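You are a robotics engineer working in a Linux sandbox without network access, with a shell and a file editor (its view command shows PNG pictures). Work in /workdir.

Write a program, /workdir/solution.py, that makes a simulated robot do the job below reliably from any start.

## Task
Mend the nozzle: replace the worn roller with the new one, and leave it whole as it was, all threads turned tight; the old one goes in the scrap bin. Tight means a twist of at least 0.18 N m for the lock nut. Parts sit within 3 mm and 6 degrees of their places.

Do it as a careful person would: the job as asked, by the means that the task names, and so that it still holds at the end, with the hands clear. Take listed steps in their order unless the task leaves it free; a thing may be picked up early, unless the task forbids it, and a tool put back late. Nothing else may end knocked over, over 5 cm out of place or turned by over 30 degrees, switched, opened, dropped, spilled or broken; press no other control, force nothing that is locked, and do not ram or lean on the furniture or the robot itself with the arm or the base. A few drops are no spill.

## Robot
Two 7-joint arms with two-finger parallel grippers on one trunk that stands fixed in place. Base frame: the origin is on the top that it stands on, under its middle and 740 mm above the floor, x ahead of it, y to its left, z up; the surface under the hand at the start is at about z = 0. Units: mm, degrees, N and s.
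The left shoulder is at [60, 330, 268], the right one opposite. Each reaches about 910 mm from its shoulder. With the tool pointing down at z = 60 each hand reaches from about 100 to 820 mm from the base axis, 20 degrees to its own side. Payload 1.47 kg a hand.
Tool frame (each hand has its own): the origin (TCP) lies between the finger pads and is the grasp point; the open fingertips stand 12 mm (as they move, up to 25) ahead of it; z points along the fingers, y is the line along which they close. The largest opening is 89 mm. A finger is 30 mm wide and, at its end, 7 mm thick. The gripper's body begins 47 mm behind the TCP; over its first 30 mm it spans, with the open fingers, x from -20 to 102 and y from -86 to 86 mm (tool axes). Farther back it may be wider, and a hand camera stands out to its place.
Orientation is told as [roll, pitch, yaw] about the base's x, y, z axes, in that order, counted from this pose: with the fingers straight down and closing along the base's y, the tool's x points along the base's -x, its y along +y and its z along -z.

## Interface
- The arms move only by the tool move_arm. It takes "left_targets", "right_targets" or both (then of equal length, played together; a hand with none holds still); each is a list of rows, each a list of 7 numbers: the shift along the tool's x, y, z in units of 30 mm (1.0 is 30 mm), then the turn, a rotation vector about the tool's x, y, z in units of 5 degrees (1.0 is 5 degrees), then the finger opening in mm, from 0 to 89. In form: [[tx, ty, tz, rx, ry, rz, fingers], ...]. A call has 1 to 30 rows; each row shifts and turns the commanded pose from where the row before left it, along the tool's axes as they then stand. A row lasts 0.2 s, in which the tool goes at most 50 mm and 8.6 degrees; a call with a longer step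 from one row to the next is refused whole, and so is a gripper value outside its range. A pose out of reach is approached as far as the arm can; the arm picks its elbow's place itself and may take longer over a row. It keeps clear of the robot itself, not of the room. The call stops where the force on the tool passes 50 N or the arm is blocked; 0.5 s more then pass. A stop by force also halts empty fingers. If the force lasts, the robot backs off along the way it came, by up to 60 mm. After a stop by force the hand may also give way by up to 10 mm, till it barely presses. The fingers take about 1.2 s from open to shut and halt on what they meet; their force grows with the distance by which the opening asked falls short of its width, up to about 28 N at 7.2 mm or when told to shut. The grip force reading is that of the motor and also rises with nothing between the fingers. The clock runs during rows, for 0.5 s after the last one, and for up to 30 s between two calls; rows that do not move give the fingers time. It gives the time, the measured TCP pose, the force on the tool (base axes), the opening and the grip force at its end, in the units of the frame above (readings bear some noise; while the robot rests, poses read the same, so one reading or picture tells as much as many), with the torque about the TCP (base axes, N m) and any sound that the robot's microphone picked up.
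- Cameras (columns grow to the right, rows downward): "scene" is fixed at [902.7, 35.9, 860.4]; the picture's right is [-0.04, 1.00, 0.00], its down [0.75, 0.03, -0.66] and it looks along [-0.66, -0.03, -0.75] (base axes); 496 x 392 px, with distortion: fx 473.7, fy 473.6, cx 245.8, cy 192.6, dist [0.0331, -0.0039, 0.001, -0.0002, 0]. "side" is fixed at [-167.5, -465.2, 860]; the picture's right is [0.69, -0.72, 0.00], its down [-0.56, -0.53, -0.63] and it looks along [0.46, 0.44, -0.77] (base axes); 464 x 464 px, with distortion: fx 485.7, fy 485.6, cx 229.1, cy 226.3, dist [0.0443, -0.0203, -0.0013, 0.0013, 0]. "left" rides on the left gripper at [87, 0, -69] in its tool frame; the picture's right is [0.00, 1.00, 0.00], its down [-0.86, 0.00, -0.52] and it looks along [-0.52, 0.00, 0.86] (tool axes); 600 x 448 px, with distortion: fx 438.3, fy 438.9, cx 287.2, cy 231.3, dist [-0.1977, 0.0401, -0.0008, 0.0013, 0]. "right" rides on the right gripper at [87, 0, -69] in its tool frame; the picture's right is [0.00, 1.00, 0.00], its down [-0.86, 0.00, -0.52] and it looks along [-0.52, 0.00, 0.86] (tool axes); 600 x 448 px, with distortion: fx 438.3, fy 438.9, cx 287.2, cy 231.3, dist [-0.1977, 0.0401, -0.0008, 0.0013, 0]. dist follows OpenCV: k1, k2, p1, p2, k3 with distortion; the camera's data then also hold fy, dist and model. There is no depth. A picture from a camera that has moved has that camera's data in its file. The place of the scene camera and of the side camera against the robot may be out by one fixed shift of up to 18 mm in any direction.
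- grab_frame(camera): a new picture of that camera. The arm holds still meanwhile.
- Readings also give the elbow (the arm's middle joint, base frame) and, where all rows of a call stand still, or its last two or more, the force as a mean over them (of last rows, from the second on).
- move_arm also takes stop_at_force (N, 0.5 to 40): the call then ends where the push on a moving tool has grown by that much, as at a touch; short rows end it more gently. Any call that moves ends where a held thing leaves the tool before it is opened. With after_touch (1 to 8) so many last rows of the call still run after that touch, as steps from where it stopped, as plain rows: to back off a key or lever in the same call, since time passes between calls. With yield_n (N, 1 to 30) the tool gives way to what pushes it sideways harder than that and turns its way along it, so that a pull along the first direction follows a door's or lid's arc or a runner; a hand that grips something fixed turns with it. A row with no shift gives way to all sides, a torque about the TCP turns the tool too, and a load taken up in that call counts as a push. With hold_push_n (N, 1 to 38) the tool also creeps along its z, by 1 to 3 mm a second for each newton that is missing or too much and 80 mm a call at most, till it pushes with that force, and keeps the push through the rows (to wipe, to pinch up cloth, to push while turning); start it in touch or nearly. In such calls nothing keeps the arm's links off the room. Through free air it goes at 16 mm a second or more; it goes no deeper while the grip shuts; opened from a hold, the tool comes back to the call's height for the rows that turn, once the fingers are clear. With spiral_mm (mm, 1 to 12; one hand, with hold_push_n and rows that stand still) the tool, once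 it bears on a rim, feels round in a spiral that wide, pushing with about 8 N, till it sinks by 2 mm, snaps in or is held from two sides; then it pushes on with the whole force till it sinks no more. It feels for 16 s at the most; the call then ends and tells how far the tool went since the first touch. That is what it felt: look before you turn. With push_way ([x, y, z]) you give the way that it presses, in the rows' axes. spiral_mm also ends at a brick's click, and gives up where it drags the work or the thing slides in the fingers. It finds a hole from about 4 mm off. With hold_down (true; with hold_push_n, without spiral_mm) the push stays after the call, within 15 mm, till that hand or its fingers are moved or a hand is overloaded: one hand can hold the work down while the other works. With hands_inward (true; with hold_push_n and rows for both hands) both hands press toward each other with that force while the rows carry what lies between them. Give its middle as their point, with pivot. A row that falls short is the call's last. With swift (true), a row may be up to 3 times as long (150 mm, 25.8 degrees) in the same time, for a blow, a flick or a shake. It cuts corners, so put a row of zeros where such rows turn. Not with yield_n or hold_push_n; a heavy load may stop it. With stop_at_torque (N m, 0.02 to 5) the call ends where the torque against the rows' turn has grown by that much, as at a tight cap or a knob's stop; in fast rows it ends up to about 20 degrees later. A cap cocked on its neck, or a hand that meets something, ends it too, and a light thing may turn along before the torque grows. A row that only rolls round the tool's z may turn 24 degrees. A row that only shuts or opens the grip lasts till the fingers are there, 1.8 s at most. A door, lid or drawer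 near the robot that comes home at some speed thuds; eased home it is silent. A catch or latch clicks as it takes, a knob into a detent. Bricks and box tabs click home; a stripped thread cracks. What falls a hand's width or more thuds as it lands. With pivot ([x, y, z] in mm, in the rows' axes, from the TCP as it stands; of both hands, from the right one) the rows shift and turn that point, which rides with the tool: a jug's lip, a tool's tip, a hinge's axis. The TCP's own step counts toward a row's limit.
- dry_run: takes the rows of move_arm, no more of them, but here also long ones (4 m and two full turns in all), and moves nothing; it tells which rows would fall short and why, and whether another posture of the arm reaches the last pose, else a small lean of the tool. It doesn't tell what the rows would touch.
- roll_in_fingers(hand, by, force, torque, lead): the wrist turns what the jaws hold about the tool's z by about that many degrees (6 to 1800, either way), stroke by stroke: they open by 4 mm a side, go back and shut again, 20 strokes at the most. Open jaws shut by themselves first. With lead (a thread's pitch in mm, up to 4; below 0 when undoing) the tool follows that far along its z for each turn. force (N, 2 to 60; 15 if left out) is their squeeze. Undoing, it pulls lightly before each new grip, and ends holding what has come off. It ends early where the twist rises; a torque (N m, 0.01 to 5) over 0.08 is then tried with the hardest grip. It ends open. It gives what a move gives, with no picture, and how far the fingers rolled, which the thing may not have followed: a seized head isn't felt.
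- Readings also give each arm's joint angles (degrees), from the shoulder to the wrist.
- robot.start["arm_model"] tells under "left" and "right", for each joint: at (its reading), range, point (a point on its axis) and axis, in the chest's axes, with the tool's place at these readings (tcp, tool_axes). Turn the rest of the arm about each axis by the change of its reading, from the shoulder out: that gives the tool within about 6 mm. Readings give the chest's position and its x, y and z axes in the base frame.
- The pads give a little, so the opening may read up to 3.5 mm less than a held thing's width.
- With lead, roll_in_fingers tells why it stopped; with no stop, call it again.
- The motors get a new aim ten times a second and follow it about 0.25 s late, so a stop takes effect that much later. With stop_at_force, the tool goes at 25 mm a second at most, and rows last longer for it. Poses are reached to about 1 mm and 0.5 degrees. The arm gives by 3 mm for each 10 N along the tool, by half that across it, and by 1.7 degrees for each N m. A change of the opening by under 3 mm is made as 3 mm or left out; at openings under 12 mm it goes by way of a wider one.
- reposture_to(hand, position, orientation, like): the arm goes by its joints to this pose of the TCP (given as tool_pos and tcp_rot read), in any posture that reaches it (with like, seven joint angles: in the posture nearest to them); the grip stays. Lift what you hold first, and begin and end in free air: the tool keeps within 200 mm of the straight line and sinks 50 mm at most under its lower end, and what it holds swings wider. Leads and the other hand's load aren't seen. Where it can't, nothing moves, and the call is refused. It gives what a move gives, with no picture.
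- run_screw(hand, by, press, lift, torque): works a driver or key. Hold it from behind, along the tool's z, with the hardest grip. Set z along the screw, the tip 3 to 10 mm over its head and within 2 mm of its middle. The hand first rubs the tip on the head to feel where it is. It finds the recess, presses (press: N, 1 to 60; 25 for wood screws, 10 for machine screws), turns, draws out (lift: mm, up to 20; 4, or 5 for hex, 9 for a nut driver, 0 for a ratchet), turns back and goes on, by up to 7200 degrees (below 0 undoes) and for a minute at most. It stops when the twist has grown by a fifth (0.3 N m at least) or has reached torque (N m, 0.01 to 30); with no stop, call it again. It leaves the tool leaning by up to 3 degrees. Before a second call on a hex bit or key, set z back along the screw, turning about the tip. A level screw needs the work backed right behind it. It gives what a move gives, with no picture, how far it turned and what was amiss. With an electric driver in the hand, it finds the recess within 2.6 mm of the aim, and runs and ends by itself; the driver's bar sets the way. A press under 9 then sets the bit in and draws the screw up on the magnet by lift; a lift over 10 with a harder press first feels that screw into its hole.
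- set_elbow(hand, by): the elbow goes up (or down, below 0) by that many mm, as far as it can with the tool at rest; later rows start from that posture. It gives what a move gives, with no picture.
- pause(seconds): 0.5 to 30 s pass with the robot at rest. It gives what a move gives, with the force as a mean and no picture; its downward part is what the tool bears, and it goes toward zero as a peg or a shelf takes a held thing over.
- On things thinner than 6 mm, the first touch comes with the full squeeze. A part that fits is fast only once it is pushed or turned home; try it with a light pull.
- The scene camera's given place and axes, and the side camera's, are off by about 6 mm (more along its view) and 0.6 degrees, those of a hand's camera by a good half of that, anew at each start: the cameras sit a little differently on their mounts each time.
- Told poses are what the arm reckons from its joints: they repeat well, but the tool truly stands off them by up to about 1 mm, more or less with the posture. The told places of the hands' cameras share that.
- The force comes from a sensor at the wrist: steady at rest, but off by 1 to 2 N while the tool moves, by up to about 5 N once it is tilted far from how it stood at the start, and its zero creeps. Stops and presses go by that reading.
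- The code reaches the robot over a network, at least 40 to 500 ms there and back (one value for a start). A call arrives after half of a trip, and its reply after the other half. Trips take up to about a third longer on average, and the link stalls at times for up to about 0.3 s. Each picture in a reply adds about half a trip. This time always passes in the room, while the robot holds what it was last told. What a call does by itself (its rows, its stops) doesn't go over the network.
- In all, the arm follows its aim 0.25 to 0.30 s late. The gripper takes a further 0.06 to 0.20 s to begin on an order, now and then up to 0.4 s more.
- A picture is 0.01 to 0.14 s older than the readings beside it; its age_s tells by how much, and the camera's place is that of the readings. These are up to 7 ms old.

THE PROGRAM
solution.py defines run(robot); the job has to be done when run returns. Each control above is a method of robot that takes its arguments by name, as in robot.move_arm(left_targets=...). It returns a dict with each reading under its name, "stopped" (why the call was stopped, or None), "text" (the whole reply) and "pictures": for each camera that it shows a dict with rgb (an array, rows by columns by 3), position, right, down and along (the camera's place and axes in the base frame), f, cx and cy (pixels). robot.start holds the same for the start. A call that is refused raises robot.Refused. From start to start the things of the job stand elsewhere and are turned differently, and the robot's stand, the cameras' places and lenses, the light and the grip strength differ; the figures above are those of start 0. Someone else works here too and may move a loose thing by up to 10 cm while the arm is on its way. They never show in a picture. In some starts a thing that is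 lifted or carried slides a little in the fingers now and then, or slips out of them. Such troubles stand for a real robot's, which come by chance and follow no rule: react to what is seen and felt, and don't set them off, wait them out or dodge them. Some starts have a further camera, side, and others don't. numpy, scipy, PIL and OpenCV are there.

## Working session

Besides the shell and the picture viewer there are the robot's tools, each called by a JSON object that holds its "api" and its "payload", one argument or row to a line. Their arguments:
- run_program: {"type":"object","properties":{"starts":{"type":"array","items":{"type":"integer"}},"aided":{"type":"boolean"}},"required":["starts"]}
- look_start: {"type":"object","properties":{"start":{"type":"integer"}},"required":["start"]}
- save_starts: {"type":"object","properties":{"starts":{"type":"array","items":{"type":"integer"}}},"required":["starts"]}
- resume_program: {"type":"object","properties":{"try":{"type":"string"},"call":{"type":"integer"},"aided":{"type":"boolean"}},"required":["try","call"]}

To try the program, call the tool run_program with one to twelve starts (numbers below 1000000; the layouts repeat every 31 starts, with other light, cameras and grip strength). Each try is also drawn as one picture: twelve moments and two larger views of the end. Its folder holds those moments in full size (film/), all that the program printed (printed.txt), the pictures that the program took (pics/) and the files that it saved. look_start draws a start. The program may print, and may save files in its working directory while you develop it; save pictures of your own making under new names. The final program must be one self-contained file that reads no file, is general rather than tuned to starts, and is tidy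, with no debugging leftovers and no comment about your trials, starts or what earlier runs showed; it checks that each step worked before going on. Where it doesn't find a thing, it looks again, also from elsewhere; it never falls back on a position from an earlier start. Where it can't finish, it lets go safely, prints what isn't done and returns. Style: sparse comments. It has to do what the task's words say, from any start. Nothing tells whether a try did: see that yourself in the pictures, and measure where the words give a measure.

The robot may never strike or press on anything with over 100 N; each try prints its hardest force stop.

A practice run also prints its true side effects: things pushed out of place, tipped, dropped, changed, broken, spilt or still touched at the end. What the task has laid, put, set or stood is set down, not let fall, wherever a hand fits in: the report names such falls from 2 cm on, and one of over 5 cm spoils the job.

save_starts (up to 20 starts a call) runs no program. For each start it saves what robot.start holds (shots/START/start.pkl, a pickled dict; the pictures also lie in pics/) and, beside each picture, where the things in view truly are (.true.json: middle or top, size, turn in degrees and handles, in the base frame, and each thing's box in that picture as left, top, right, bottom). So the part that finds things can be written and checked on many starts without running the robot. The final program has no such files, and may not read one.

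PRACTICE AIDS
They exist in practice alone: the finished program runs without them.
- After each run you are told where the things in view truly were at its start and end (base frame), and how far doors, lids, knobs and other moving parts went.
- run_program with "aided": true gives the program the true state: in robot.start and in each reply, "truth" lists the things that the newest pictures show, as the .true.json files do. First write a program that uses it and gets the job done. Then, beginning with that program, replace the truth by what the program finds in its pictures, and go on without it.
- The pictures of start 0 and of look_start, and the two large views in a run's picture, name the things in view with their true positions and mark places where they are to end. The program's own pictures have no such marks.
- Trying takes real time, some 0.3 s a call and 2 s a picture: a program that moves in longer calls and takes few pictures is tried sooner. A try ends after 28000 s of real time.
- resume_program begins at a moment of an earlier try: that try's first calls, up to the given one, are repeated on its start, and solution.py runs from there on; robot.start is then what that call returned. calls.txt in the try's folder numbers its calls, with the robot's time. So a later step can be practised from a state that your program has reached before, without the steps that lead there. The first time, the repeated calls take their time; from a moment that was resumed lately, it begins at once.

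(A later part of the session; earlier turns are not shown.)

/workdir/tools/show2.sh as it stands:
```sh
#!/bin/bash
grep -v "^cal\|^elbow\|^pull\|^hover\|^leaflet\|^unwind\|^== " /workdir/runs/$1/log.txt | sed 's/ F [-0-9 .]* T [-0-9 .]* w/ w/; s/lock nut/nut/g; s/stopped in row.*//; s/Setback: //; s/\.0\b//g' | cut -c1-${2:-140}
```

{"api": "run_program", "payload": {
  "starts": [51,46,52,53,55,54,57,59,38,61,56,60]
}}

```text
start 51: the program ran to its end; ended at 1041 s after 480 calls; force stops 0; side effects: none; picture: runs/037_start51/film.png
truly, at the start (base frame, mm): new roller middle [339.0, -344.0, 22.0], turned 21.0 degrees; sole plate middle [306.0, -130.0, 45.0], turned -90.0 degrees; lock nut middle [352.0, -54.0, 46.0], turned -90.0 degrees; lock nut middle [352.0, -206.0, 46.0], turned -90.0 degrees; worn roller middle [284.0, -130.0, 36.0], turned -90.0 degrees; scrap bin top [265.0, 195.0, 8.0], turned -90.0 degrees; leaflet middle [600.0, -107.0, 133.0], turned -85.0 degrees; turbo nozzle middle [338.0, -130.0, 31.0], turned -90.0 degrees; scrap bin middle [265.0, 195.0, 35.0], turned -90.0 degrees
truly, at the end (base frame, mm): new roller middle [283.0, -130.0, 36.0], turned -90.0 degrees; sole plate middle [305.0, -130.0, 45.0], turned -90.0 degrees; lock nut middle [351.0, -55.0, 46.0], turned 80.0 degrees; lock nut middle [351.0, -207.0, 46.0], turned -143.0 degrees; worn roller middle [265.0, 197.0, 28.0], turned -90.0 degrees; scrap bin top [265.0, 195.0, 8.0], turned -90.0 degrees; scrap bin middle [265.0, 195.0, 35.0], turned -90.0 degrees
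Setback: the sole plate slipped out of the fingers.
The nozzle is mended.

start 46: the program ran to its end; ended at 1248 s after 609 calls; force stops 0; side effects: none; picture: runs/037_start46/film.png
truly, at the start (base frame, mm): new roller middle [266.0, -304.0, 20.0], turned 85.0 degrees; sole plate middle [306.0, 70.0, 45.0], turned -90.0 degrees; lock nut middle [352.0, 146.0, 46.0], turned -90.0 degrees; lock nut middle [352.0, -6.0, 46.0], turned -90.0 degrees; worn roller middle [284.0, 70.0, 36.0], turned -90.0 degrees; scrap bin top [265.0, 395.0, 8.0], turned -90.0 degrees; scrap bin middle [265.0, 395.0, 35.0], turned -90.0 degrees; leaflet middle [571.0, 87.0, 133.0], turned -92.0 degrees; turbo nozzle middle [339.0, 70.0, 31.0], turned -90.0 degrees
truly, at the end (base frame, mm): new roller middle [284.0, 70.0, 36.0], turned 89.0 degrees; sole plate middle [305.0, 70.0, 45.0], turned -91.0 degrees; lock nut middle [353.0, 145.0, 46.0], turned 79.0 degrees; lock nut middle [351.0, -7.0, 46.0], turned -116.0 degrees; worn roller middle [266.0, 393.0, 28.0], turned 90.0 degrees; scrap bin top [265.0, 395.0, 8.0], turned -90.0 degrees; scrap bin middle [265.0, 395.0, 35.0], turned -90.0 degrees
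Setback: the fingers missed the sole plate.
Setback: the fingers can't get at the sole plate.
Setback: the fingers can't get at the sole plate.
Setback: the fingers can't get at the sole plate.
Setback: the fingers can't get at the sole plate.
Setback: the fingers can't get at the sole plate.
Setback: the fingers can't get at the sole plate.
Setback: the fingers can't get at the sole plate.
Setback: the fingers can't get at the sole plate.
The nozzle is mended.

start 52: the program ran to its end; ended at 988 s after 504 calls; force stops 0; side effects: none; picture: runs/037_start52/film.png
truly, at the start (base frame, mm): new roller middle [295.0, -324.0, 23.0], turned -150.0 degrees; sole plate middle [306.0, -30.0, 45.0], turned -90.0 degrees; lock nut middle [352.0, 46.0, 46.0], turned -90.0 degrees; lock nut middle [352.0, -106.0, 46.0], turned -90.0 degrees; worn roller middle [284.0, -30.0, 36.0], turned -90.0 degrees; scrap bin top [265.0, 295.0, 8.0], turned -90.0 degrees; leaflet middle [580.0, 48.0, 133.0], turned -85.0 degrees; turbo nozzle middle [338.0, -30.0, 31.0], turned -90.0 degrees; scrap bin middle [265.0, 295.0, 35.0], turned -90.0 degrees
truly, at the end (base frame, mm): new roller middle [283.0, -29.0, 36.0], turned -90.0 degrees; sole plate middle [305.0, -28.0, 45.0], turned -90.0 degrees; lock nut middle [351.0, 47.0, 46.0], turned 66.0 degrees; lock nut middle [351.0, -105.0, 46.0], turned -122.0 degrees; worn roller middle [266.0, 298.0, 28.0], turned -90.0 degrees; scrap bin top [265.0, 295.0, 8.0], turned -90.0 degrees; scrap bin middle [265.0, 295.0, 35.0], turned -90.0 degrees
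The nozzle is mended.

start 53: the program ran to its end; ended at 1069 s after 484 calls; force stops 0; side effects: none; picture: runs/037_start53/film.png
truly, at the start (base frame, mm): new roller middle [260.0, -354.0, 23.0], turned 146.0 degrees; sole plate middle [306.0, -80.0, 45.0], turned -90.0 degrees; lock nut middle [352.0, -4.0, 46.0], turned -90.0 degrees; lock nut middle [352.0, -156.0, 46.0], turned -90.0 degrees; worn roller middle [284.0, -80.0, 36.0], turned -90.0 degrees; scrap bin top [265.0, 245.0, 8.0], turned -90.0 degrees; leaflet middle [569.0, -52.0, 133.0], turned -87.0 degrees; turbo nozzle middle [339.0, -80.0, 31.0], turned -90.0 degrees; scrap bin middle [265.0, 245.0, 35.0], turned -90.0 degrees
truly, at the end (base frame, mm): new roller middle [284.0, -79.0, 36.0], turned -90.0 degrees; sole plate middle [305.0, -80.0, 45.0], turned -90.0 degrees; lock nut middle [351.0, -3.0, 46.0], turned -20.0 degrees; lock nut middle [351.0, -155.0, 46.0], turned 62.0 degrees; worn roller middle [266.0, 247.0, 28.0], turned -90.0 degrees; scrap bin top [265.0, 245.0, 8.0], turned -90.0 degrees; scrap bin middle [265.0, 245.0, 35.0], turned -90.0 degrees
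The nozzle is mended.

start 55: the program ran to its end; ended at 1234 s after 528 calls; force stops 0; side effects: none; picture: runs/037_start55/film.png
truly, at the start (base frame, mm): new roller middle [258.0, -277.0, 24.0], turned 180.0 degrees; sole plate middle [306.0, -30.0, 45.0], turned -90.0 degrees; lock nut middle [352.0, 46.0, 46.0], turned -90.0 degrees; lock nut middle [352.0, -106.0, 46.0], turned -90.0 degrees; worn roller middle [284.0, -30.0, 36.0], turned -90.0 degrees; leaflet middle [581.0, -65.0, 133.0], turned -83.0 degrees; turbo nozzle middle [338.0, -30.0, 31.0], turned -90.0 degrees; scrap bin middle [265.0, 295.0, 35.0], turned -90.0 degrees
truly, at the end (base frame, mm): new roller middle [283.0, -30.0, 36.0], turned -90.0 degrees; sole plate middle [304.0, -30.0, 45.0], turned -90.0 degrees; lock nut middle [351.0, 45.0, 46.0], turned -116.0 degrees; lock nut middle [351.0, -107.0, 46.0], turned 28.0 degrees; worn roller middle [265.0, 297.0, 28.0], turned -90.0 degrees; scrap bin middle [265.0, 295.0, 35.0], turned -90.0 degrees
The nozzle is mended.

start 54: the program ran to its end; ended at 1138 s after 533 calls; force stops 0; side effects: none; picture: runs/037_start54/film.png
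truly, at the start (base frame, mm): new roller middle [284.0, -301.0, 23.0], turned 142.0 degrees; sole plate middle [306.0, 20.0, 45.0], turned -90.0 degrees; lock nut middle [352.0, 96.0, 46.0], turned -90.0 degrees; lock nut middle [352.0, -56.0, 46.0], turned -90.0 degrees; worn roller middle [284.0, 20.0, 36.0], turned -90.0 degrees; scrap bin top [265.0, 345.0, 8.0], turned -90.0 degrees; leaflet middle [606.0, 123.0, 133.0], turned -100.0 degrees; scrap bin middle [265.0, 345.0, 35.0], turned -90.0 degrees; turbo nozzle middle [339.0, 20.0, 31.0], turned -90.0 degrees
truly, at the end (base frame, mm): new roller middle [283.0, 19.0, 36.0], turned -90.0 degrees; sole plate middle [304.0, 20.0, 45.0], turned -90.0 degrees; lock nut middle [352.0, 96.0, 46.0], turned 133.0 degrees; lock nut middle [351.0, -56.0, 46.0], turned -125.0 degrees; worn roller middle [266.0, 346.0, 28.0], turned 90.0 degrees; scrap bin top [265.0, 345.0, 8.0], turned -90.0 degrees; scrap bin middle [265.0, 345.0, 35.0], turned -90.0 degrees
The nozzle is mended.

start 57: the program ran to its end; ended at 1192 s after 514 calls; force stops 0; side effects: none; picture: runs/037_start57/film.png
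truly, at the start (base frame, mm): new roller middle [278.0, -144.0, 20.0], turned 177.0 degrees; sole plate middle [306.0, 20.0, 45.0], turned -90.0 degrees; lock nut middle [352.0, 96.0, 46.0], turned -90.0 degrees; lock nut middle [352.0, -56.0, 46.0], turned -90.0 degrees; worn roller middle [284.0, 20.0, 36.0], turned -90.0 degrees; scrap bin top [265.0, 345.0, 8.0], turned -90.0 degrees; leaflet middle [579.0, 69.0, 133.0], turned -89.0 degrees; scrap bin middle [265.0, 345.0, 35.0], turned -90.0 degrees; turbo nozzle middle [339.0, 20.0, 31.0], turned -90.0 degrees
truly, at the end (base frame, mm): new roller middle [284.0, 19.0, 36.0], turned -90.0 degrees; sole plate middle [304.0, 19.0, 45.0], turned -90.0 degrees; lock nut middle [352.0, 95.0, 46.0], turned -35.0 degrees; lock nut middle [351.0, -57.0, 46.0], turned 36.0 degrees; worn roller middle [266.0, 345.0, 28.0], turned 90.0 degrees; scrap bin top [265.0, 345.0, 8.0], turned -90.0 degrees; scrap bin middle [265.0, 345.0, 35.0], turned -90.0 degrees
The nozzle is mended.

start 59: the program ran to its end; ended at 1001 s after 494 calls; force stops 0; side effects: none; picture: runs/037_start59/film.png
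truly, at the start (base frame, mm): new roller middle [276.0, -304.0, 23.0], turned 34.0 degrees; sole plate middle [306.0, -30.0, 45.0], turned -90.0 degrees; lock nut middle [352.0, 46.0, 46.0], turned -90.0 degrees; lock nut middle [352.0, -106.0, 46.0], turned -90.0 degrees; worn roller middle [284.0, -30.0, 36.0], turned -90.0 degrees; scrap bin top [265.0, 295.0, 8.0], turned -90.0 degrees; leaflet middle [558.0, -100.0, 133.0], turned -91.0 degrees; turbo nozzle middle [338.0, -30.0, 31.0], turned -90.0 degrees; scrap bin middle [265.0, 295.0, 35.0], turned -90.0 degrees
truly, at the end (base frame, mm): new roller middle [284.0, -30.0, 36.0], turned 89.0 degrees; sole plate middle [305.0, -30.0, 45.0], turned -91.0 degrees; lock nut middle [353.0, 45.0, 46.0], turned -117.0 degrees; lock nut middle [351.0, -107.0, 46.0], turned 11.0 degrees; worn roller middle [266.0, 297.0, 28.0], turned -90.0 degrees; scrap bin top [265.0, 295.0, 8.0], turned -90.0 degrees; scrap bin middle [265.0, 295.0, 35.0], turned -90.0 degrees
Setback: the fingers missed the lock nut.
The nozzle is mended.

start 38: the program ran to its end; ended at 1082 s after 483 calls; force stops 0; side effects: none; picture: runs/037_start38/film.png
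truly, at the start (base frame, mm): new roller middle [252.0, -168.0, 24.0], turned 38.0 degrees; sole plate middle [306.0, 70.0, 45.0], turned -90.0 degrees; lock nut middle [352.0, 146.0, 46.0], turned -90.0 degrees; lock nut middle [352.0, -6.0, 46.0], turned -90.0 degrees; worn roller middle [284.0, 70.0, 36.0], turned -90.0 degrees; scrap bin top [265.0, 395.0, 8.0], turned -90.0 degrees; leaflet middle [578.0, 130.0, 133.0], turned -96.0 degrees; scrap bin middle [265.0, 395.0, 35.0], turned -90.0 degrees; turbo nozzle middle [339.0, 70.0, 31.0], turned -90.0 degrees
truly, at the end (base frame, mm): new roller middle [284.0, 70.0, 36.0], turned 90.0 degrees; sole plate middle [305.0, 70.0, 45.0], turned -90.0 degrees; lock nut middle [351.0, 147.0, 46.0], turned 73.0 degrees; lock nut middle [351.0, -5.0, 46.0], turned 50.0 degrees; worn roller middle [265.0, 394.0, 28.0], turned 90.0 degrees; scrap bin top [265.0, 395.0, 8.0], turned -90.0 degrees; scrap bin middle [265.0, 395.0, 35.0], turned -90.0 degrees
The nozzle is mended.

start 61: the program ran to its end; ended at 1250 s after 593 calls; force stops 0; side effects: none; picture: runs/037_start61/film.png
truly, at the start (base frame, mm): new roller middle [200.0, -184.0, 24.0], turned 164.0 degrees; sole plate middle [306.0, 70.0, 45.0], turned -90.0 degrees; lock nut middle [352.0, 146.0, 46.0], turned -90.0 degrees; lock nut middle [352.0, -6.0, 46.0], turned -90.0 degrees; worn roller middle [284.0, 70.0, 36.0], turned -90.0 degrees; scrap bin top [265.0, 395.0, 8.0], turned -90.0 degrees; leaflet middle [599.0, 7.0, 133.0], turned -101.0 degrees; turbo nozzle middle [339.0, 70.0, 31.0], turned -90.0 degrees; scrap bin middle [265.0, 395.0, 35.0], turned -90.0 degrees
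truly, at the end (base frame, mm): new roller middle [284.0, 70.0, 36.0], turned -90.0 degrees; sole plate middle [306.0, 70.0, 45.0], turned -90.0 degrees; lock nut middle [385.0, 257.0, 9.0], turned -132.0 degrees; lock nut middle [388.0, -221.0, 9.0], turned 60.0 degrees; worn roller middle [265.0, 394.0, 28.0], turned 90.0 degrees; scrap bin top [265.0, 395.0, 8.0], turned -90.0 degrees; scrap bin middle [265.0, 395.0, 35.0], turned -90.0 degrees
Setback: the fingers can't get at the new roller.
Setback: the fingers missed the lock nut.
Setback: the lock nut doesn't sit right in the fingers.
Setback: the lock nut doesn't sit right in the fingers.
Setback: the lock nut doesn't sit right in the fingers.
Setback: the lock nut doesn't sit right in the fingers.
Setback: the lock nut doesn't sit right in the fingers.
Setback: the lock nut doesn't sit right in the fingers.
Setback: the lock nut doesn't sit right in the fingers.
Setback: the lock nut doesn't sit right in the fingers.
Setback: the lock nut doesn't sit right in the fingers.
Setback: the lock nut doesn't sit right in the fingers.
Setback: the lock nut doesn't sit right in the fingers.
Not done: tightening the right lock nut, tightening the left lock nut.

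start 56: the program ran to its end; ended at 1076 s after 545 calls; force stops 0; side effects: none; picture: runs/037_start56/film.png
truly, at the start (base frame, mm): new roller middle [267.0, -411.0, 23.0], turned -24.0 degrees; sole plate middle [306.0, -30.0, 45.0], turned -90.0 degrees; lock nut middle [352.0, 46.0, 46.0], turned -90.0 degrees; lock nut middle [352.0, -106.0, 46.0], turned -90.0 degrees; worn roller middle [284.0, -30.0, 36.0], turned -90.0 degrees; scrap bin top [265.0, 295.0, 8.0], turned -90.0 degrees; turbo nozzle middle [338.0, -30.0, 31.0], turned -90.0 degrees; leaflet middle [633.0, -86.0, 133.0], turned -91.0 degrees; scrap bin middle [265.0, 295.0, 35.0], turned -90.0 degrees
truly, at the end (base frame, mm): new roller middle [284.0, -29.0, 36.0], turned 90.0 degrees; sole plate middle [305.0, -29.0, 45.0], turned -91.0 degrees; lock nut middle [353.0, 46.0, 46.0], turned 70.0 degrees; lock nut middle [351.0, -106.0, 46.0], turned 55.0 degrees; worn roller middle [267.0, 296.0, 28.0], turned -90.0 degrees; scrap bin top [265.0, 295.0, 8.0], turned -90.0 degrees; scrap bin middle [265.0, 295.0, 35.0], turned -90.0 degrees
Setback: the sole plate slipped out of the fingers.
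Setback: the sole plate slipped out of the fingers.
The nozzle is mended.

start 60: the program ran to its end; ended at 1020 s after 515 calls; force stops 0; side effects: none; picture: runs/037_start60/film.png
truly, at the start (base frame, mm): new roller middle [366.0, -347.0, 20.0], turned 114.0 degrees; sole plate middle [306.0, -30.0, 45.0], turned -90.0 degrees; lock nut middle [352.0, 46.0, 46.0], turned -90.0 degrees; lock nut middle [352.0, -106.0, 46.0], turned -90.0 degrees; worn roller middle [284.0, -30.0, 36.0], turned -90.0 degrees; leaflet middle [584.0, -39.0, 133.0], turned -81.0 degrees; turbo nozzle middle [338.0, -30.0, 31.0], turned -90.0 degrees; scrap bin middle [265.0, 295.0, 35.0], turned -90.0 degrees
truly, at the end (base frame, mm): new roller middle [285.0, -29.0, 36.0], turned -90.0 degrees; sole plate middle [306.0, -29.0, 45.0], turned -90.0 degrees; lock nut middle [353.0, 47.0, 46.0], turned 122.0 degrees; lock nut middle [353.0, -105.0, 46.0], turned 51.0 degrees; worn roller middle [267.0, 295.0, 28.0], turned -90.0 degrees; scrap bin top [265.0, 295.0, 8.0], turned -90.0 degrees; scrap bin middle [265.0, 295.0, 35.0], turned -90.0 degrees
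Setback: the sole plate slipped out of the fingers.
Setback: the new roller slipped out of the fingers.
The nozzle is mended.
```

```bash
cd /workdir; tools/show2.sh 037_start61 150 | sed -n '/^bin/,$p' | head -75
```

```text
bin 0.75 [l t507 p 264.1 394.9 44.8 w39.5 STOP]
loc scrap bin <264 394.3 -0.5 / -0.1 0 -0.1> 0.99
loc worn roller <264.4 393.8 29 / 0.6 0 -0.3> 0.89
loc new roller <199.7 -183.7 23.3 / 0.7 0 73.5> 0.72
roll 1.37
shell <352.5 70.3 0 / 0 0 -0> 1
pick new roller [r t541 p 258.7 -197.9 38 w52.1] 37.68
grip <-0.2 -59.2 15.5 / -179.9 0.1 -90.2>
held new roller <0.6 -1.2 0.4 / -1.1 0 0.5> 0.44
low end -0.1 [r t556 p 284.6 129.9 89.4 w39.5]
pushed 5.5 [r t563 p 284.8 125.2 91.4 w39.5]
level [r t566 p 284.5 128 76.8 w39.5]
down [r t567 p 284 127.9 71.9 w39.5]
loc new roller <284.6 69.6 40.2 / 0.7 0.1 180> 0.71
roll 0.89
pick new roller [l t591 p 282.3 104.7 66.8 w52.1] 54.91
!! the fingers can't get at the new roller.
loc new roller <282.7 70.3 36.7 / -0.1 0 -0.1> 0.77
loc sole plate <189.7 67.8 -33.2 / 0.9 0 -0> 0.95
shell <350.7 70.7 -0 / 0 -0 0> 1
pick sole plate [l t616 p 189.4 66.2 31.8 w17.9] 31.29
held sole plate <-0.6 -0.8 0.5 / -0.5 -0.5 -0.1> 0.81
plate 1.78 [l t630 p 352.4 69.4 67 w14 STOP]
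loc sole plate <351.8 71.5 0.6 / 0.4 0 -0> 1
loc nut <363.4 -119.4 12.2 / -0 -0 0> 0.92
pick nut [r t659 p 363.4 -114.1 32.3 w36.1] 32.21
!! the fingers missed the nut.
loc nut <437.8 -158.8 12.6 / -11.3 42.3 -44.9> 0.92
fetch 43.55 <429.5 -154.4 32 / -0 -18 -28.4> 36 -9.88
pick nut [r t700 p 426.7 -152.1 30.2 w36.1] 32.02
park nut 0.35 [r t726 p 412.9 -228.6 31 w26 STOP] <408 -220 12.8 / -0 -46 -60> 10.91 15.7 (-2.1 7.9 12.3 145.1 23.6 34.7 49.5)
loc nut <407.6 -217.7 13.4 / 4.7 45.2 135.2> 0.96
fetch 45.37 <401.8 -210.4 31.9 / 0 -18 -51.4> 36 -14.38
pick nut [r t749 p 400.5 -211.9 32.7 w36.1] 31.89
park nut 0.7 [r t770 p 404.5 -228.5 32.7 w25.5 STOP] <404 -220 12.1 / 0 0 -90> 0.11 27.3 (39.1 6.1 -32.3 150.1 58.5 36.3 -134.9)
loc nut <402.9 -221.2 12 / -0 -0 0> 0.99
pick nut [r t788 p 403 -216.4 32.8 w36.4] 32.01
held nut <1 -0.1 -0.1 / -0 0.2 -0> 0.21
held nut <1.5 -0.1 -0.4 / 0 -7.3 0> 0.17
held nut <-0.4 -0.1 1.4 / -0 5.9 0> 0.21
held nut <1 -0.1 0.8 / 0 -20 0> 0.17
held nut <-1 -0.1 2.5 / -0 14.4 0> 0.17
!! the nut doesn't sit right in the fingers.
park nut -0.19 [r t812 p 401.7 -215.8 32.8 w25.2 STOP] <400 -220 12.1 / 0 0 -105> 0.23 0 (24.8 3.4 -6.2 151.7 0.8 25 -57.3)
loc nut <399.6 -220.9 12.2 / -0 -0 0> 0.99
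pick nut [r t832 p 399.9 -216.1 32.2 w35.6] 32.19
held nut <0.5 -0.1 0.1 / 0 0.5 0> 0.25
held nut <1.1 -0.1 -0.3 / 0 -6.9 0> 0.19
held nut <-0.5 -0.1 1 / -0 5.8 0> 0.19
held nut <0.4 -0.1 1.1 / 0 -19 0> 0.17
held nut <-0.6 -0 1.2 / 0 13.9 -0> 0.18
!! the nut doesn't sit right in the fingers.
park nut 0.08 [r t856 p 400.8 -215.9 32.3 w26 STOP] <400 -220 12.1 / 0 0 -105> 0.2 0.2 (24 3.3 -5.5 152 1 24.7 -57.3)
loc nut <398.6 -220.9 12 / -0 -0 0> 0.99
pick nut [r t875 p 399.3 -216.1 32.8 w36.4] 31.98
held nut <0.5 -0.1 0.6 / 0 0.5 0> 0.22
held nut <1.5 -0.1 -0.1 / 0 -6.9 0> 0.15
held nut <-0.6 -0.1 1.8 / -0 5.9 0> 0.21
held nut <0.8 -0.1 1.3 / 0 -19.3 0> 0.17
held nut <-0.5 -0.1 2.1 / -0 14.6 0> 0.16
!! the nut doesn't sit right in the fingers.
park nut -0.41 [r t899 p 397.4 -217.2 32.3 w25.2 STOP] <396 -220 12.1 / 0 0 -120> 0.05 0.45 (22.1 2.9 -3.5 152.2 0.1 25.3 -41.6)
loc nut <393.8 -221.1 12 / -0 -0 0> 0.98
pick nut [r t918 p 394.1 -216.4 32.7 w36.1] 32.03
held nut <0.8 -0.1 0.3 / -0 1.1 -0> 0.21
held nut <1.1 -0.1 -0 / 0 -7.5 -0> 0.18
held nut <0.2 -0.1 1 / -0 6.8 0> 0.17
held nut <1.1 -0.1 0.7 / 0 -20.1 -0> 0.18
held nut <-0.2 -0.1 1.8 / -0 14.4 0> 0.2
!! the nut doesn't sit right in the fingers.
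park nut -0.06 [r t942 p 394.6 -216.1 32.7 w25.2 STOP] <392 -220 12.1 / 0 0 -120> 0.04 0.14 (23 2.4 -4.1 153 0.2 24.6 -41.5)
loc nut <391.1 -220.7 12.2 / -0 -0 -0> 0.85
pick nut [r t962 p 391.2 -213.9 32.9 w35.6] 32.17
held nut <1.2 -0.1 -0.2 / 0 0.1 0> 0.21
held nut <1.3 -0.1 -0.4 / 0 -6.9 0> 0.14
```

```bash
cd /workdir; grep -v "^cal\|^elbow\|^pull" runs/037_start46/log.txt | grep -n "sole plate" | cut -c1-170 | head -60
```

```text
14:loc sole plate <352.4 68.7 -0.3 / -0.2 0 -0.5> 1
15:hover sole plate (-0.1 -0.3 0.7) 0.8
16:pick sole plate [l t418 p 352.3 68.3 64.4 F -0 0 1 T -0.02 -0.09 0 w18.5] 64.18
17:park sole plate 0.48 [l t432 p 190.1 67.5 31.1 F -0 0 -0 T -0.02 -0.09 0 w14.0 STOP] <190 68 -34 / 0 0 0> 4.07 0.58 (67.6 -7.1 -4.1 164.6 -2.5 22.8 -23.8)
18:loc sole plate <189.1 67.5 -34 / -0.2 -0 0.3> 1
19:== taking off the sole plate 442.4 call 207
44:loc sole plate <188.8 67.7 -34.8 / -0.2 0 0.3> 1
46:hover sole plate (0.7 -0.6 0.9) 0.81
47:pick sole plate [l t584 p 188.7 68.2 30.1 F -0 0 0 T -0.04 -0.07 0 w17.5] 29.75
48:!! Setback: the fingers missed the sole plate.
49:unseen sole plate [l t596 p 143.8 91 170.9 F -0 1 1 T -0.07 -0.04 -0.02 w88.9]
50:loc sole plate <184.8 -2.1 -35.3 / 0.1 -0 2.5> 1
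52:hover sole plate (0.8 -0.1 1.5) 0.8
53:pick sole plate [l t623 p 185 -2.1 29.3 F -0 0 1 T -0.03 -0.05 0 w17.5] 29.19
54:held sole plate <-0.1 -0.1 1.7 / -0.1 0 -0> 0.83
58:loc sole plate <351.3 70.3 6.9 / 0.2 0 -0.6> 1
59:hover sole plate (-1 0.9 -2.1) 0.8
60:pick sole plate [l t673 p 349.8 69.9 79 F 1 1 0 T -0.03 -0.09 0.03 w18.5] 71.4
61:!! Setback: the fingers can't get at the sole plate.
62:loc sole plate <349.9 69.5 6.8 / 0.1 0 -0.5> 1
63:hover sole plate (-1 -0.6 -1.8) 0.7
64:pick sole plate [l t691 p 350.7 69.7 79.5 F -0 0 1 T -0.03 -0.06 0 w17.8] 71.26
65:!! Setback: the fingers can't get at the sole plate.
66:loc sole plate <349.5 69.4 5.3 / -0.2 -0 -0.5> 0.94
67:hover sole plate (-0.8 1.4 -1.8) 0.75
68:pick sole plate [l t709 p 349.5 69.3 78.7 F 0 0 1 T -0.03 -0.01 0.01 w18.5] 69.77
69:!! Setback: the fingers can't get at the sole plate.
70:loc sole plate <350 70 6.3 / 0.3 0 -0.4> 1
71:hover sole plate (-1.3 -1 -2.4) 0.69
72:pick sole plate [l t727 p 350.3 69 79.3 F -0 0 1 T -0.02 -0.04 0.01 w18.5] 70.78
73:!! Setback: the fingers can't get at the sole plate.
74:loc sole plate <349.2 69.6 5.2 / -0.1 0 -0.5> 0.89
75:hover sole plate (-0.1 1.4 -1.6) 0.79
76:pick sole plate [l t745 p 349 69.2 79.8 F 0 0 1 T -0.01 -0.08 0 w17.5] 69.68
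77:!! Setback: the fingers can't get at the sole plate.
78:loc sole plate <349.2 70.2 6.3 / 0.1 0 -0.3> 1
79:hover sole plate (-1.4 -0.7 -1.9) 0.67
80:pick sole plate [l t762 p 349 69.6 78.9 F -0 0 1 T -0.02 -0.04 0.02 w18.5] 70.84
81:!! Setback: the fingers can't get at the sole plate.
82:loc sole plate <348.6 70.1 6 / -0.4 0 -0.2> 0.87
83:hover sole plate (-0.5 0.8 -2.2) 0.76
84:pick sole plate [l t780 p 348.3 70.7 78.7 F 1 1 0 T -0.05 -0.1 -0.01 w17.8] 70.49
85:!! Setback: the fingers can't get at the sole plate.
86:loc sole plate <348.4 70.4 6 / 0 0 -0.1> 0.94
87:hover sole plate (-1.4 -1 -2) 0.69
88:pick sole plate [l t798 p 348.5 70.5 79.1 F 4 1 1 T -0.07 -0.16 0.07 w18.9] 70.55
89:!! Setback: the fingers can't get at the sole plate.
90:loc sole plate <349.9 70.3 -1.4 / -0.1 -0 -0.1> 0.99
91:== putting back the sole plate 804.9 call 388
```

```bash
cd /workdir; grep -v "^cal\|^elbow\|^pull" runs/037_start46/log.txt | sed -n '28,60p' | cut -c1-170; ls runs/037_start61/pics | grep png | tail -42 | tr '\n' ' '; grep -n "grab" runs/037_start61/calls.txt | awk '$2>780 && $2<830'; grep -n "grab" runs/037_start46/calls.txt | awk '$2>620 && $2<700'; ls runs/037_start46/pics | grep png | tr '\n' ' '
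```

```text
loc scrap bin <265.3 394.5 -2.6 / -0.1 0 -0> 0.82
loc worn roller <265.6 392.7 26.9 / -0.3 0 0.1> 0.91
== scrapping the worn roller 501.4 call 239
loc new roller <266.3 -304.5 20.9 / -0.4 -0 -5.3> 0.72
roll 3.13
shell <352.3 67.4 0 / -0 0 -0.7> 1
hover new roller (0.3 1.9 -0.3) 0.77
pick new roller [r t525 p 272.5 -242.3 36.4 F -0 -0 0 T 0.04 0 0 w51.4] 35.82
grip <0.1 -60.2 16.1 / -179.8 -0 -89.9>
held new roller <0.1 -0.4 0.7 / -0.2 0 0> 0.63
low end 0.76 [r t540 p 284.6 128.6 91 F 0 0 -1 T 0.07 0.01 0 w39.5]
pushed 4 [r t546 p 283.9 126.5 93.9 F -0 8 -1 T 0.44 0.05 0.06 w39.5]
level [r t548 p 283.9 129.5 79.7 F 0 0 -2 T 0.12 0 0 w39.5 STOP]
down [r t550 p 284.2 130 72.7 F -0 7 1 T -0.06 0.03 0.16 w39.5]
loc new roller <283.5 69 34.9 / -0.6 0.1 179.6> 0.78
== putting in the new roller 564 call 273
loc sole plate <188.8 67.7 -34.8 / -0.2 0 0.3> 1
shell <351.7 68.6 0 / -0 0 -0.1> 1
hover sole plate (0.7 -0.6 0.9) 0.81
pick sole plate [l t584 p 188.7 68.2 30.1 F -0 0 0 T -0.04 -0.07 0 w17.5] 29.75
!! Setback: the fingers missed the sole plate.
unseen sole plate [l t596 p 143.8 91 170.9 F -0 1 1 T -0.07 -0.04 -0.02 w88.9]
loc sole plate <184.8 -2.1 -35.3 / 0.1 -0 2.5> 1
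shell <351.5 68 -0 / -0 0 -0.4> 1
hover sole plate (0.8 -0.1 1.5) 0.8
pick sole plate [l t623 p 185 -2.1 29.3 F -0 0 1 T -0.03 -0.05 0 w17.5] 29.19
held sole plate <-0.1 -0.1 1.7 / -0.1 0 -0> 0.83
plate 14.69 [l t636 p 353.1 67.2 79.5 F -0 0 -0 T -0.05 -0.13 0 w14.0 STOP]
spiral -2.21 [l t655 p 353 69.9 62.6 F -1 1 5 T -0.11 -0.17 1.29 w14.7]
rebased [l t658 p 350.5 70.1 62.7 F -0 -1 -2 T -0.04 -0.04 0.05 w19.2]
loc sole plate <351.3 70.3 6.9 / 0.2 0 -0.6> 1
hover sole plate (-1 0.9 -2.1) 0.8
pick sole plate [l t673 p 349.8 69.9 79 F 1 1 0 T -0.03 -0.09 0.03 w18.5] 71.4
427_right.png 432_right.png 443_right.png 445_right.png 448_right.png 453_right.png 464_right.png 466_right.png 469_right.png 474_right.png 485_right.png 487_right.png 490_right.png 495_right.png 506_right.png 508_right.png 511_right.png 516_right.png 526_right.png 528_right.png 531_right.png 537_right.png 547_right.png 549_right.png 552_right.png 557_right.png 568_right.png 570_right.png 573_right.png 578_right.png 589_right.png 591_right.png 594_right.png 599_right.png 609_right.png 611_right.png 614_right.png 620_right.png 630_right.png 632_right.png 635_right.png 640_right.png 379:379 782.9 s grab_frame
384:384 798.1 s grab_frame
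394:394 820.1 s grab_frame
396:396 822.6 s grab_frame
399:399 826.4 s grab_frame
305:305 631.0 s grab_frame
314:314 661.6 s grab_frame
316:316 664.1 s grab_frame
318:318 666.6 s grab_frame
323:323 677.8 s grab_frame
325:325 680.4 s grab_frame
327:327 685.0 s grab_frame
332:332 695.6 s grab_frame
334:334 698.1 s grab_frame
000_left.png 000_right.png 000_scene.png 000_side.png 007_right.png 011_left.png 014_left.png 016_left.png 019_left.png 021_left.png 025_left.png 027_left.png 031_right.png 034_right.png 036_right.png 040_right.png 042_right.png 044_right.png 050_right.png 054_right.png 132_right.png 135_right.png 138_left.png 141_left.png 143_left.png 222_left.png 224_left.png 226_left.png 228_left.png 230_left.png 242_left.png 245_left.png 247_left.png 249_left.png 251_left.png 253_left.png 256_left.png 263_left.png 265_left.png 273_left.png 275_left.png 277_left.png 279_left.png 283_right.png 285_right.png 287_right.png 292_right.png 298_right.png 313_left.png 315_left.png 317_left.png 320_left.png 322_left.png 326_left.png 332_left.png 334_left.png 336_left.png 340_left.png 344_left.png 349_left.png 359_left.png 361_left.png 363_left.png 368_left.png 370_left.png 372_left.png 378_left.png 380_left.png 382_left.png 387_left.png 389_left.png 391_left.png 397_left.png 399_left.png 401_left.png 406_left.png 408_left.png 410_left.png 416_left.png 418_left.png 420_left.png 425_left.png 427_left.png 429_left.png 434_left.png 436_left.png 441_right.png 443_right.png 446_right.png 451_right.png 461_right.png 533_right.png 535_right.png 537_right.png 539_right.png 541_right.png 565_right.png 568_right.png 572_left.png 574_left.png 577_left.png 582_left.png 589_left.png 662_left.png 664_left.png 
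```

```bash
cd /workdir; cat tools/mont.py; ls runs/037_start61/pics | grep png | tr '\n' ' ' | cut -c 1200-1900; python3 - <<'E'
from PIL import Image
import glob
fs=['runs/037_start61/pics/432_right.png','runs/037_start61/pics/453_right.png','runs/037_start46/pics/326_left.png','runs/037_start46/pics/336_left.png']
ims=[Image.open(f) for f in fs]
W=Image.new('RGB',(1200,896))
for i,m in enumerate(ims): W.paste(m,(600*(i%2),448*(i//2)))
W.save('view/m.png')
E
```

```text
import sys,cv2,numpy as np
def mont(files,out,cols=4,w=496,h=392,labels=None):
    ims=[]
    for i,f in enumerate(files):
        im=cv2.imread(f) if isinstance(f,str) else f
        s=min(w/im.shape[1],h/im.shape[0])
        im=cv2.resize(im,None,fx=s,fy=s,interpolation=cv2.INTER_AREA if s<1 else cv2.INTER_CUBIC)
        c=np.zeros((h,w,3),np.uint8); c[:im.shape[0],:im.shape[1]]=im[:h,:w]
        lab=labels[i] if labels else (f[-32:] if isinstance(f,str) else str(i))
        cv2.putText(c,str(lab),(4,14),0,0.45,(0,255,255),1)
        ims.append(c)
    while len(ims)%cols: ims.append(np.zeros((h,w,3),np.uint8))
    cv2.imwrite(out,np.vstack([np.hstack(ims[i:i+cols]) for i in range(0,len(ims),cols)]))
if __name__=='__main__':
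    mont(sys.argv[5:],sys.argv[1],int(sys.argv[2]),int(sys.argv[3]),int(sys.argv[4]))
png 516_right.png 526_right.png 528_right.png 531_right.png 537_right.png 547_right.png 549_right.png 552_right.png 557_right.png 568_right.png 570_right.png 573_right.png 578_right.png 589_right.png 591_right.png 594_right.png 599_right.png 609_right.png 611_right.png 614_right.png 620_right.png 630_right.png 632_right.png 635_right.png 640_right.png 
```

View /workdir/view/m.png

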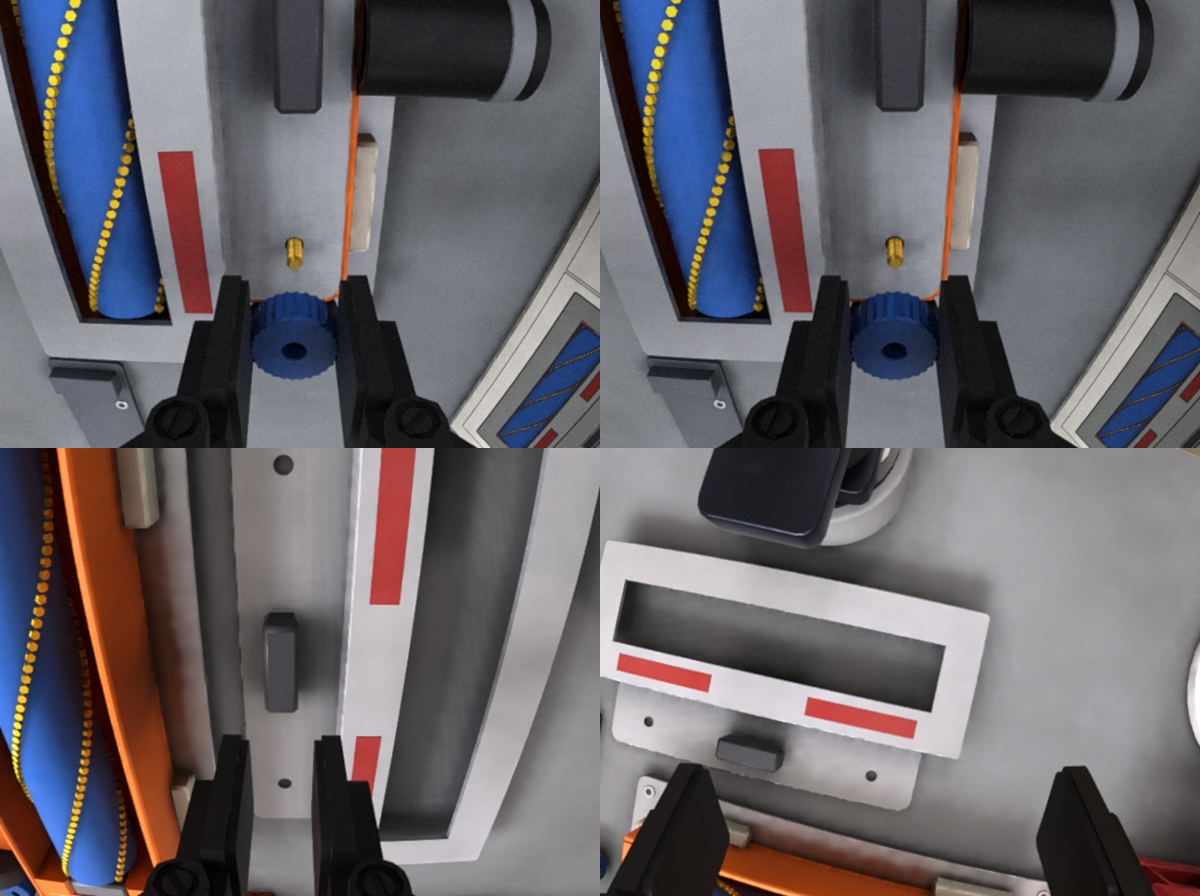

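```bash
cd /workdir; cat tools/lib.py | head -60; sed -n 1,58p src/vision.py; python3 tools/mont.py view/m.png 2 600 448 runs/037_start46/pics/{349,359,361,368}_left.png
```

```text
import pickle,sys,os,glob,json
for f in ['motion','vision','parts','hand','job']: exec(open('/workdir/src/%s.py'%f).read())
np.set_printoptions(precision=2,suppress=True,linewidth=160)
def loadp(f):
    if f.endswith('.pkl'): return pickle.load(open(f,'rb'))
    p=json.load(open(f[:-4]+'.json'));p['rgb']=cv2.imread(f)[...,::-1].copy();return p
def V(f,eye): 
    p=loadp(f);v=View(p,eye);v.pic=p;return v
def six(T): return np.r_[T[:3,3],Rotation.from_matrix(T[:3,:3]).as_euler('xyz',degrees=True)]
def tr(v,name): return [t for t in v.pic['truth'] if t['name']==name and 'centre' in t]
def draw(v,items,s=1.5,gam=1):
    im=cv2.resize(np.clip(v.rgb[...,::-1],0,255).astype(np.uint8),None,fx=s,fy=s,interpolation=cv2.INTER_CUBIC)
    for place,shape in items:
        e=shape(apply(inv(place),v.frame[:3,3]))
        for u in v.project(apply(place,e[:,:3])):
            cv2.circle(im,tuple(np.round(((u+.5)*s-.5)*16).astype(int).tolist()),16,(0,255,0),-1,cv2.LINE_AA,4)
    return im
sys.path.insert(0,'/workdir/tools')
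from mont import mont
STARTS=[1,3,8,9,13,17,26,28,2,5,23,7]
import re
def eyes_of(run):
    """Eyes with the last logged calibration of a run."""
    eyes={'left':Eye(),'right':Eye()}
    for h in eyes:
        V(sorted(f for f in glob.glob(f'{run}/pics/*_{h}.png') if not f.split('/')[-1].startswith('000'))[0],eyes[h])
        l=[l for l in open(run+'/log.txt') if l.startswith('cal '+h)][-1]
        n=[float(x) for x in re.findall(r'-?[\d.]+',l.split('<')[-1])]
        eyes[h].mount=pose(*n[:3],n[5],n[4],n[3])
    return eyes
def views_of(run):
    eyes=eyes_of(run);out=[]
    for f in sorted(glob.glob(f'{run}/pics/*.png'),key=lambda f:int(f.split('/')[-1].split('_')[0])):
        h=f.split('_')[-1][:-4]
        if h in eyes and not f.split('/')[-1].startswith('000'): out.append((f,eyes[h]))
    return out


# ---------------------------------------------------------------- pictures

LIGHT, RED, BLUE, TAN = np.array([[1 / 3, 1 / 3, 1 / 3], [1, -1, 0], [-1, 0, 1], [-0.7, 2, -0.6]])
CAMERA = pose(87, 0, -69, pitch=-31.1) @ pose(yaw=90)


class Eye:
    """A hand camera: its told place on the tool, its measured offset from that, and its white balance."""

    def __init__(self, told=CAMERA):
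        self.told, self.mount, self.gain = told, np.eye(4), None


def camera_frame(picture):
    left, _, right = np.linalg.svd(np.array([picture[k] for k in ("right", "down", "along")], float).T)
    frame = pose(*picture["position"])
    frame[:3, :3] = left @ right
    return frame


def shares(rgb):
    return np.moveaxis(rgb / (rgb.sum(2, keepdims=True) + 30), 2, 0)


class View:
    def __init__(self, picture, eye):
        self.eye, self.told = eye, camera_frame(picture)
        self.lens = np.array([[picture["f"], 0, picture["cx"]], [0, picture["fy"], picture["cy"]], [0, 0, 1]])
        self.dist = np.array(picture["dist"], float)
        rgb = cv2.GaussianBlur(np.asarray(picture["rgb"], np.float32), (0, 0), 0.8)
        if eye.gain is None:
            lit = rgb[(rgb.min(2) > 45) & (rgb.max(2) < 240)]
            eye.gain = 1 / np.median(lit / lit.mean(1, keepdims=True), axis=0)
        self.rgb = rgb * eye.gain

    @property
    def frame(self):
        return self.told @ self.eye.mount

    @property
    def tool(self):
        """The tool pose that goes with this picture."""
        return self.told @ inv(self.eye.told)

    def project(self, points):
        local = apply(inv(self.frame), points)
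        depth = np.maximum(local[:, 2], 1.0)
        x, y = np.clip(local[:, 0] / depth, -1.3, 1.3), np.clip(local[:, 1] / depth, -1.3, 1.3)
        k1, k2, p1, p2, k3 = self.dist
        r = x * x + y * y
        radial = 1 + r * (k1 + r * (k2 + r * k3))
        bent = np.c_[x * radial + 2 * p1 * x * y + p2 * (r + 2 * x * x),
                     y * radial + p1 * (r + 2 * y * y) + 2 * p2 * x * y]
        return bent * np.diag(self.lens)[:2] + self.lens[:2, 2]

    def inside(self, pixels, margin=2):
```

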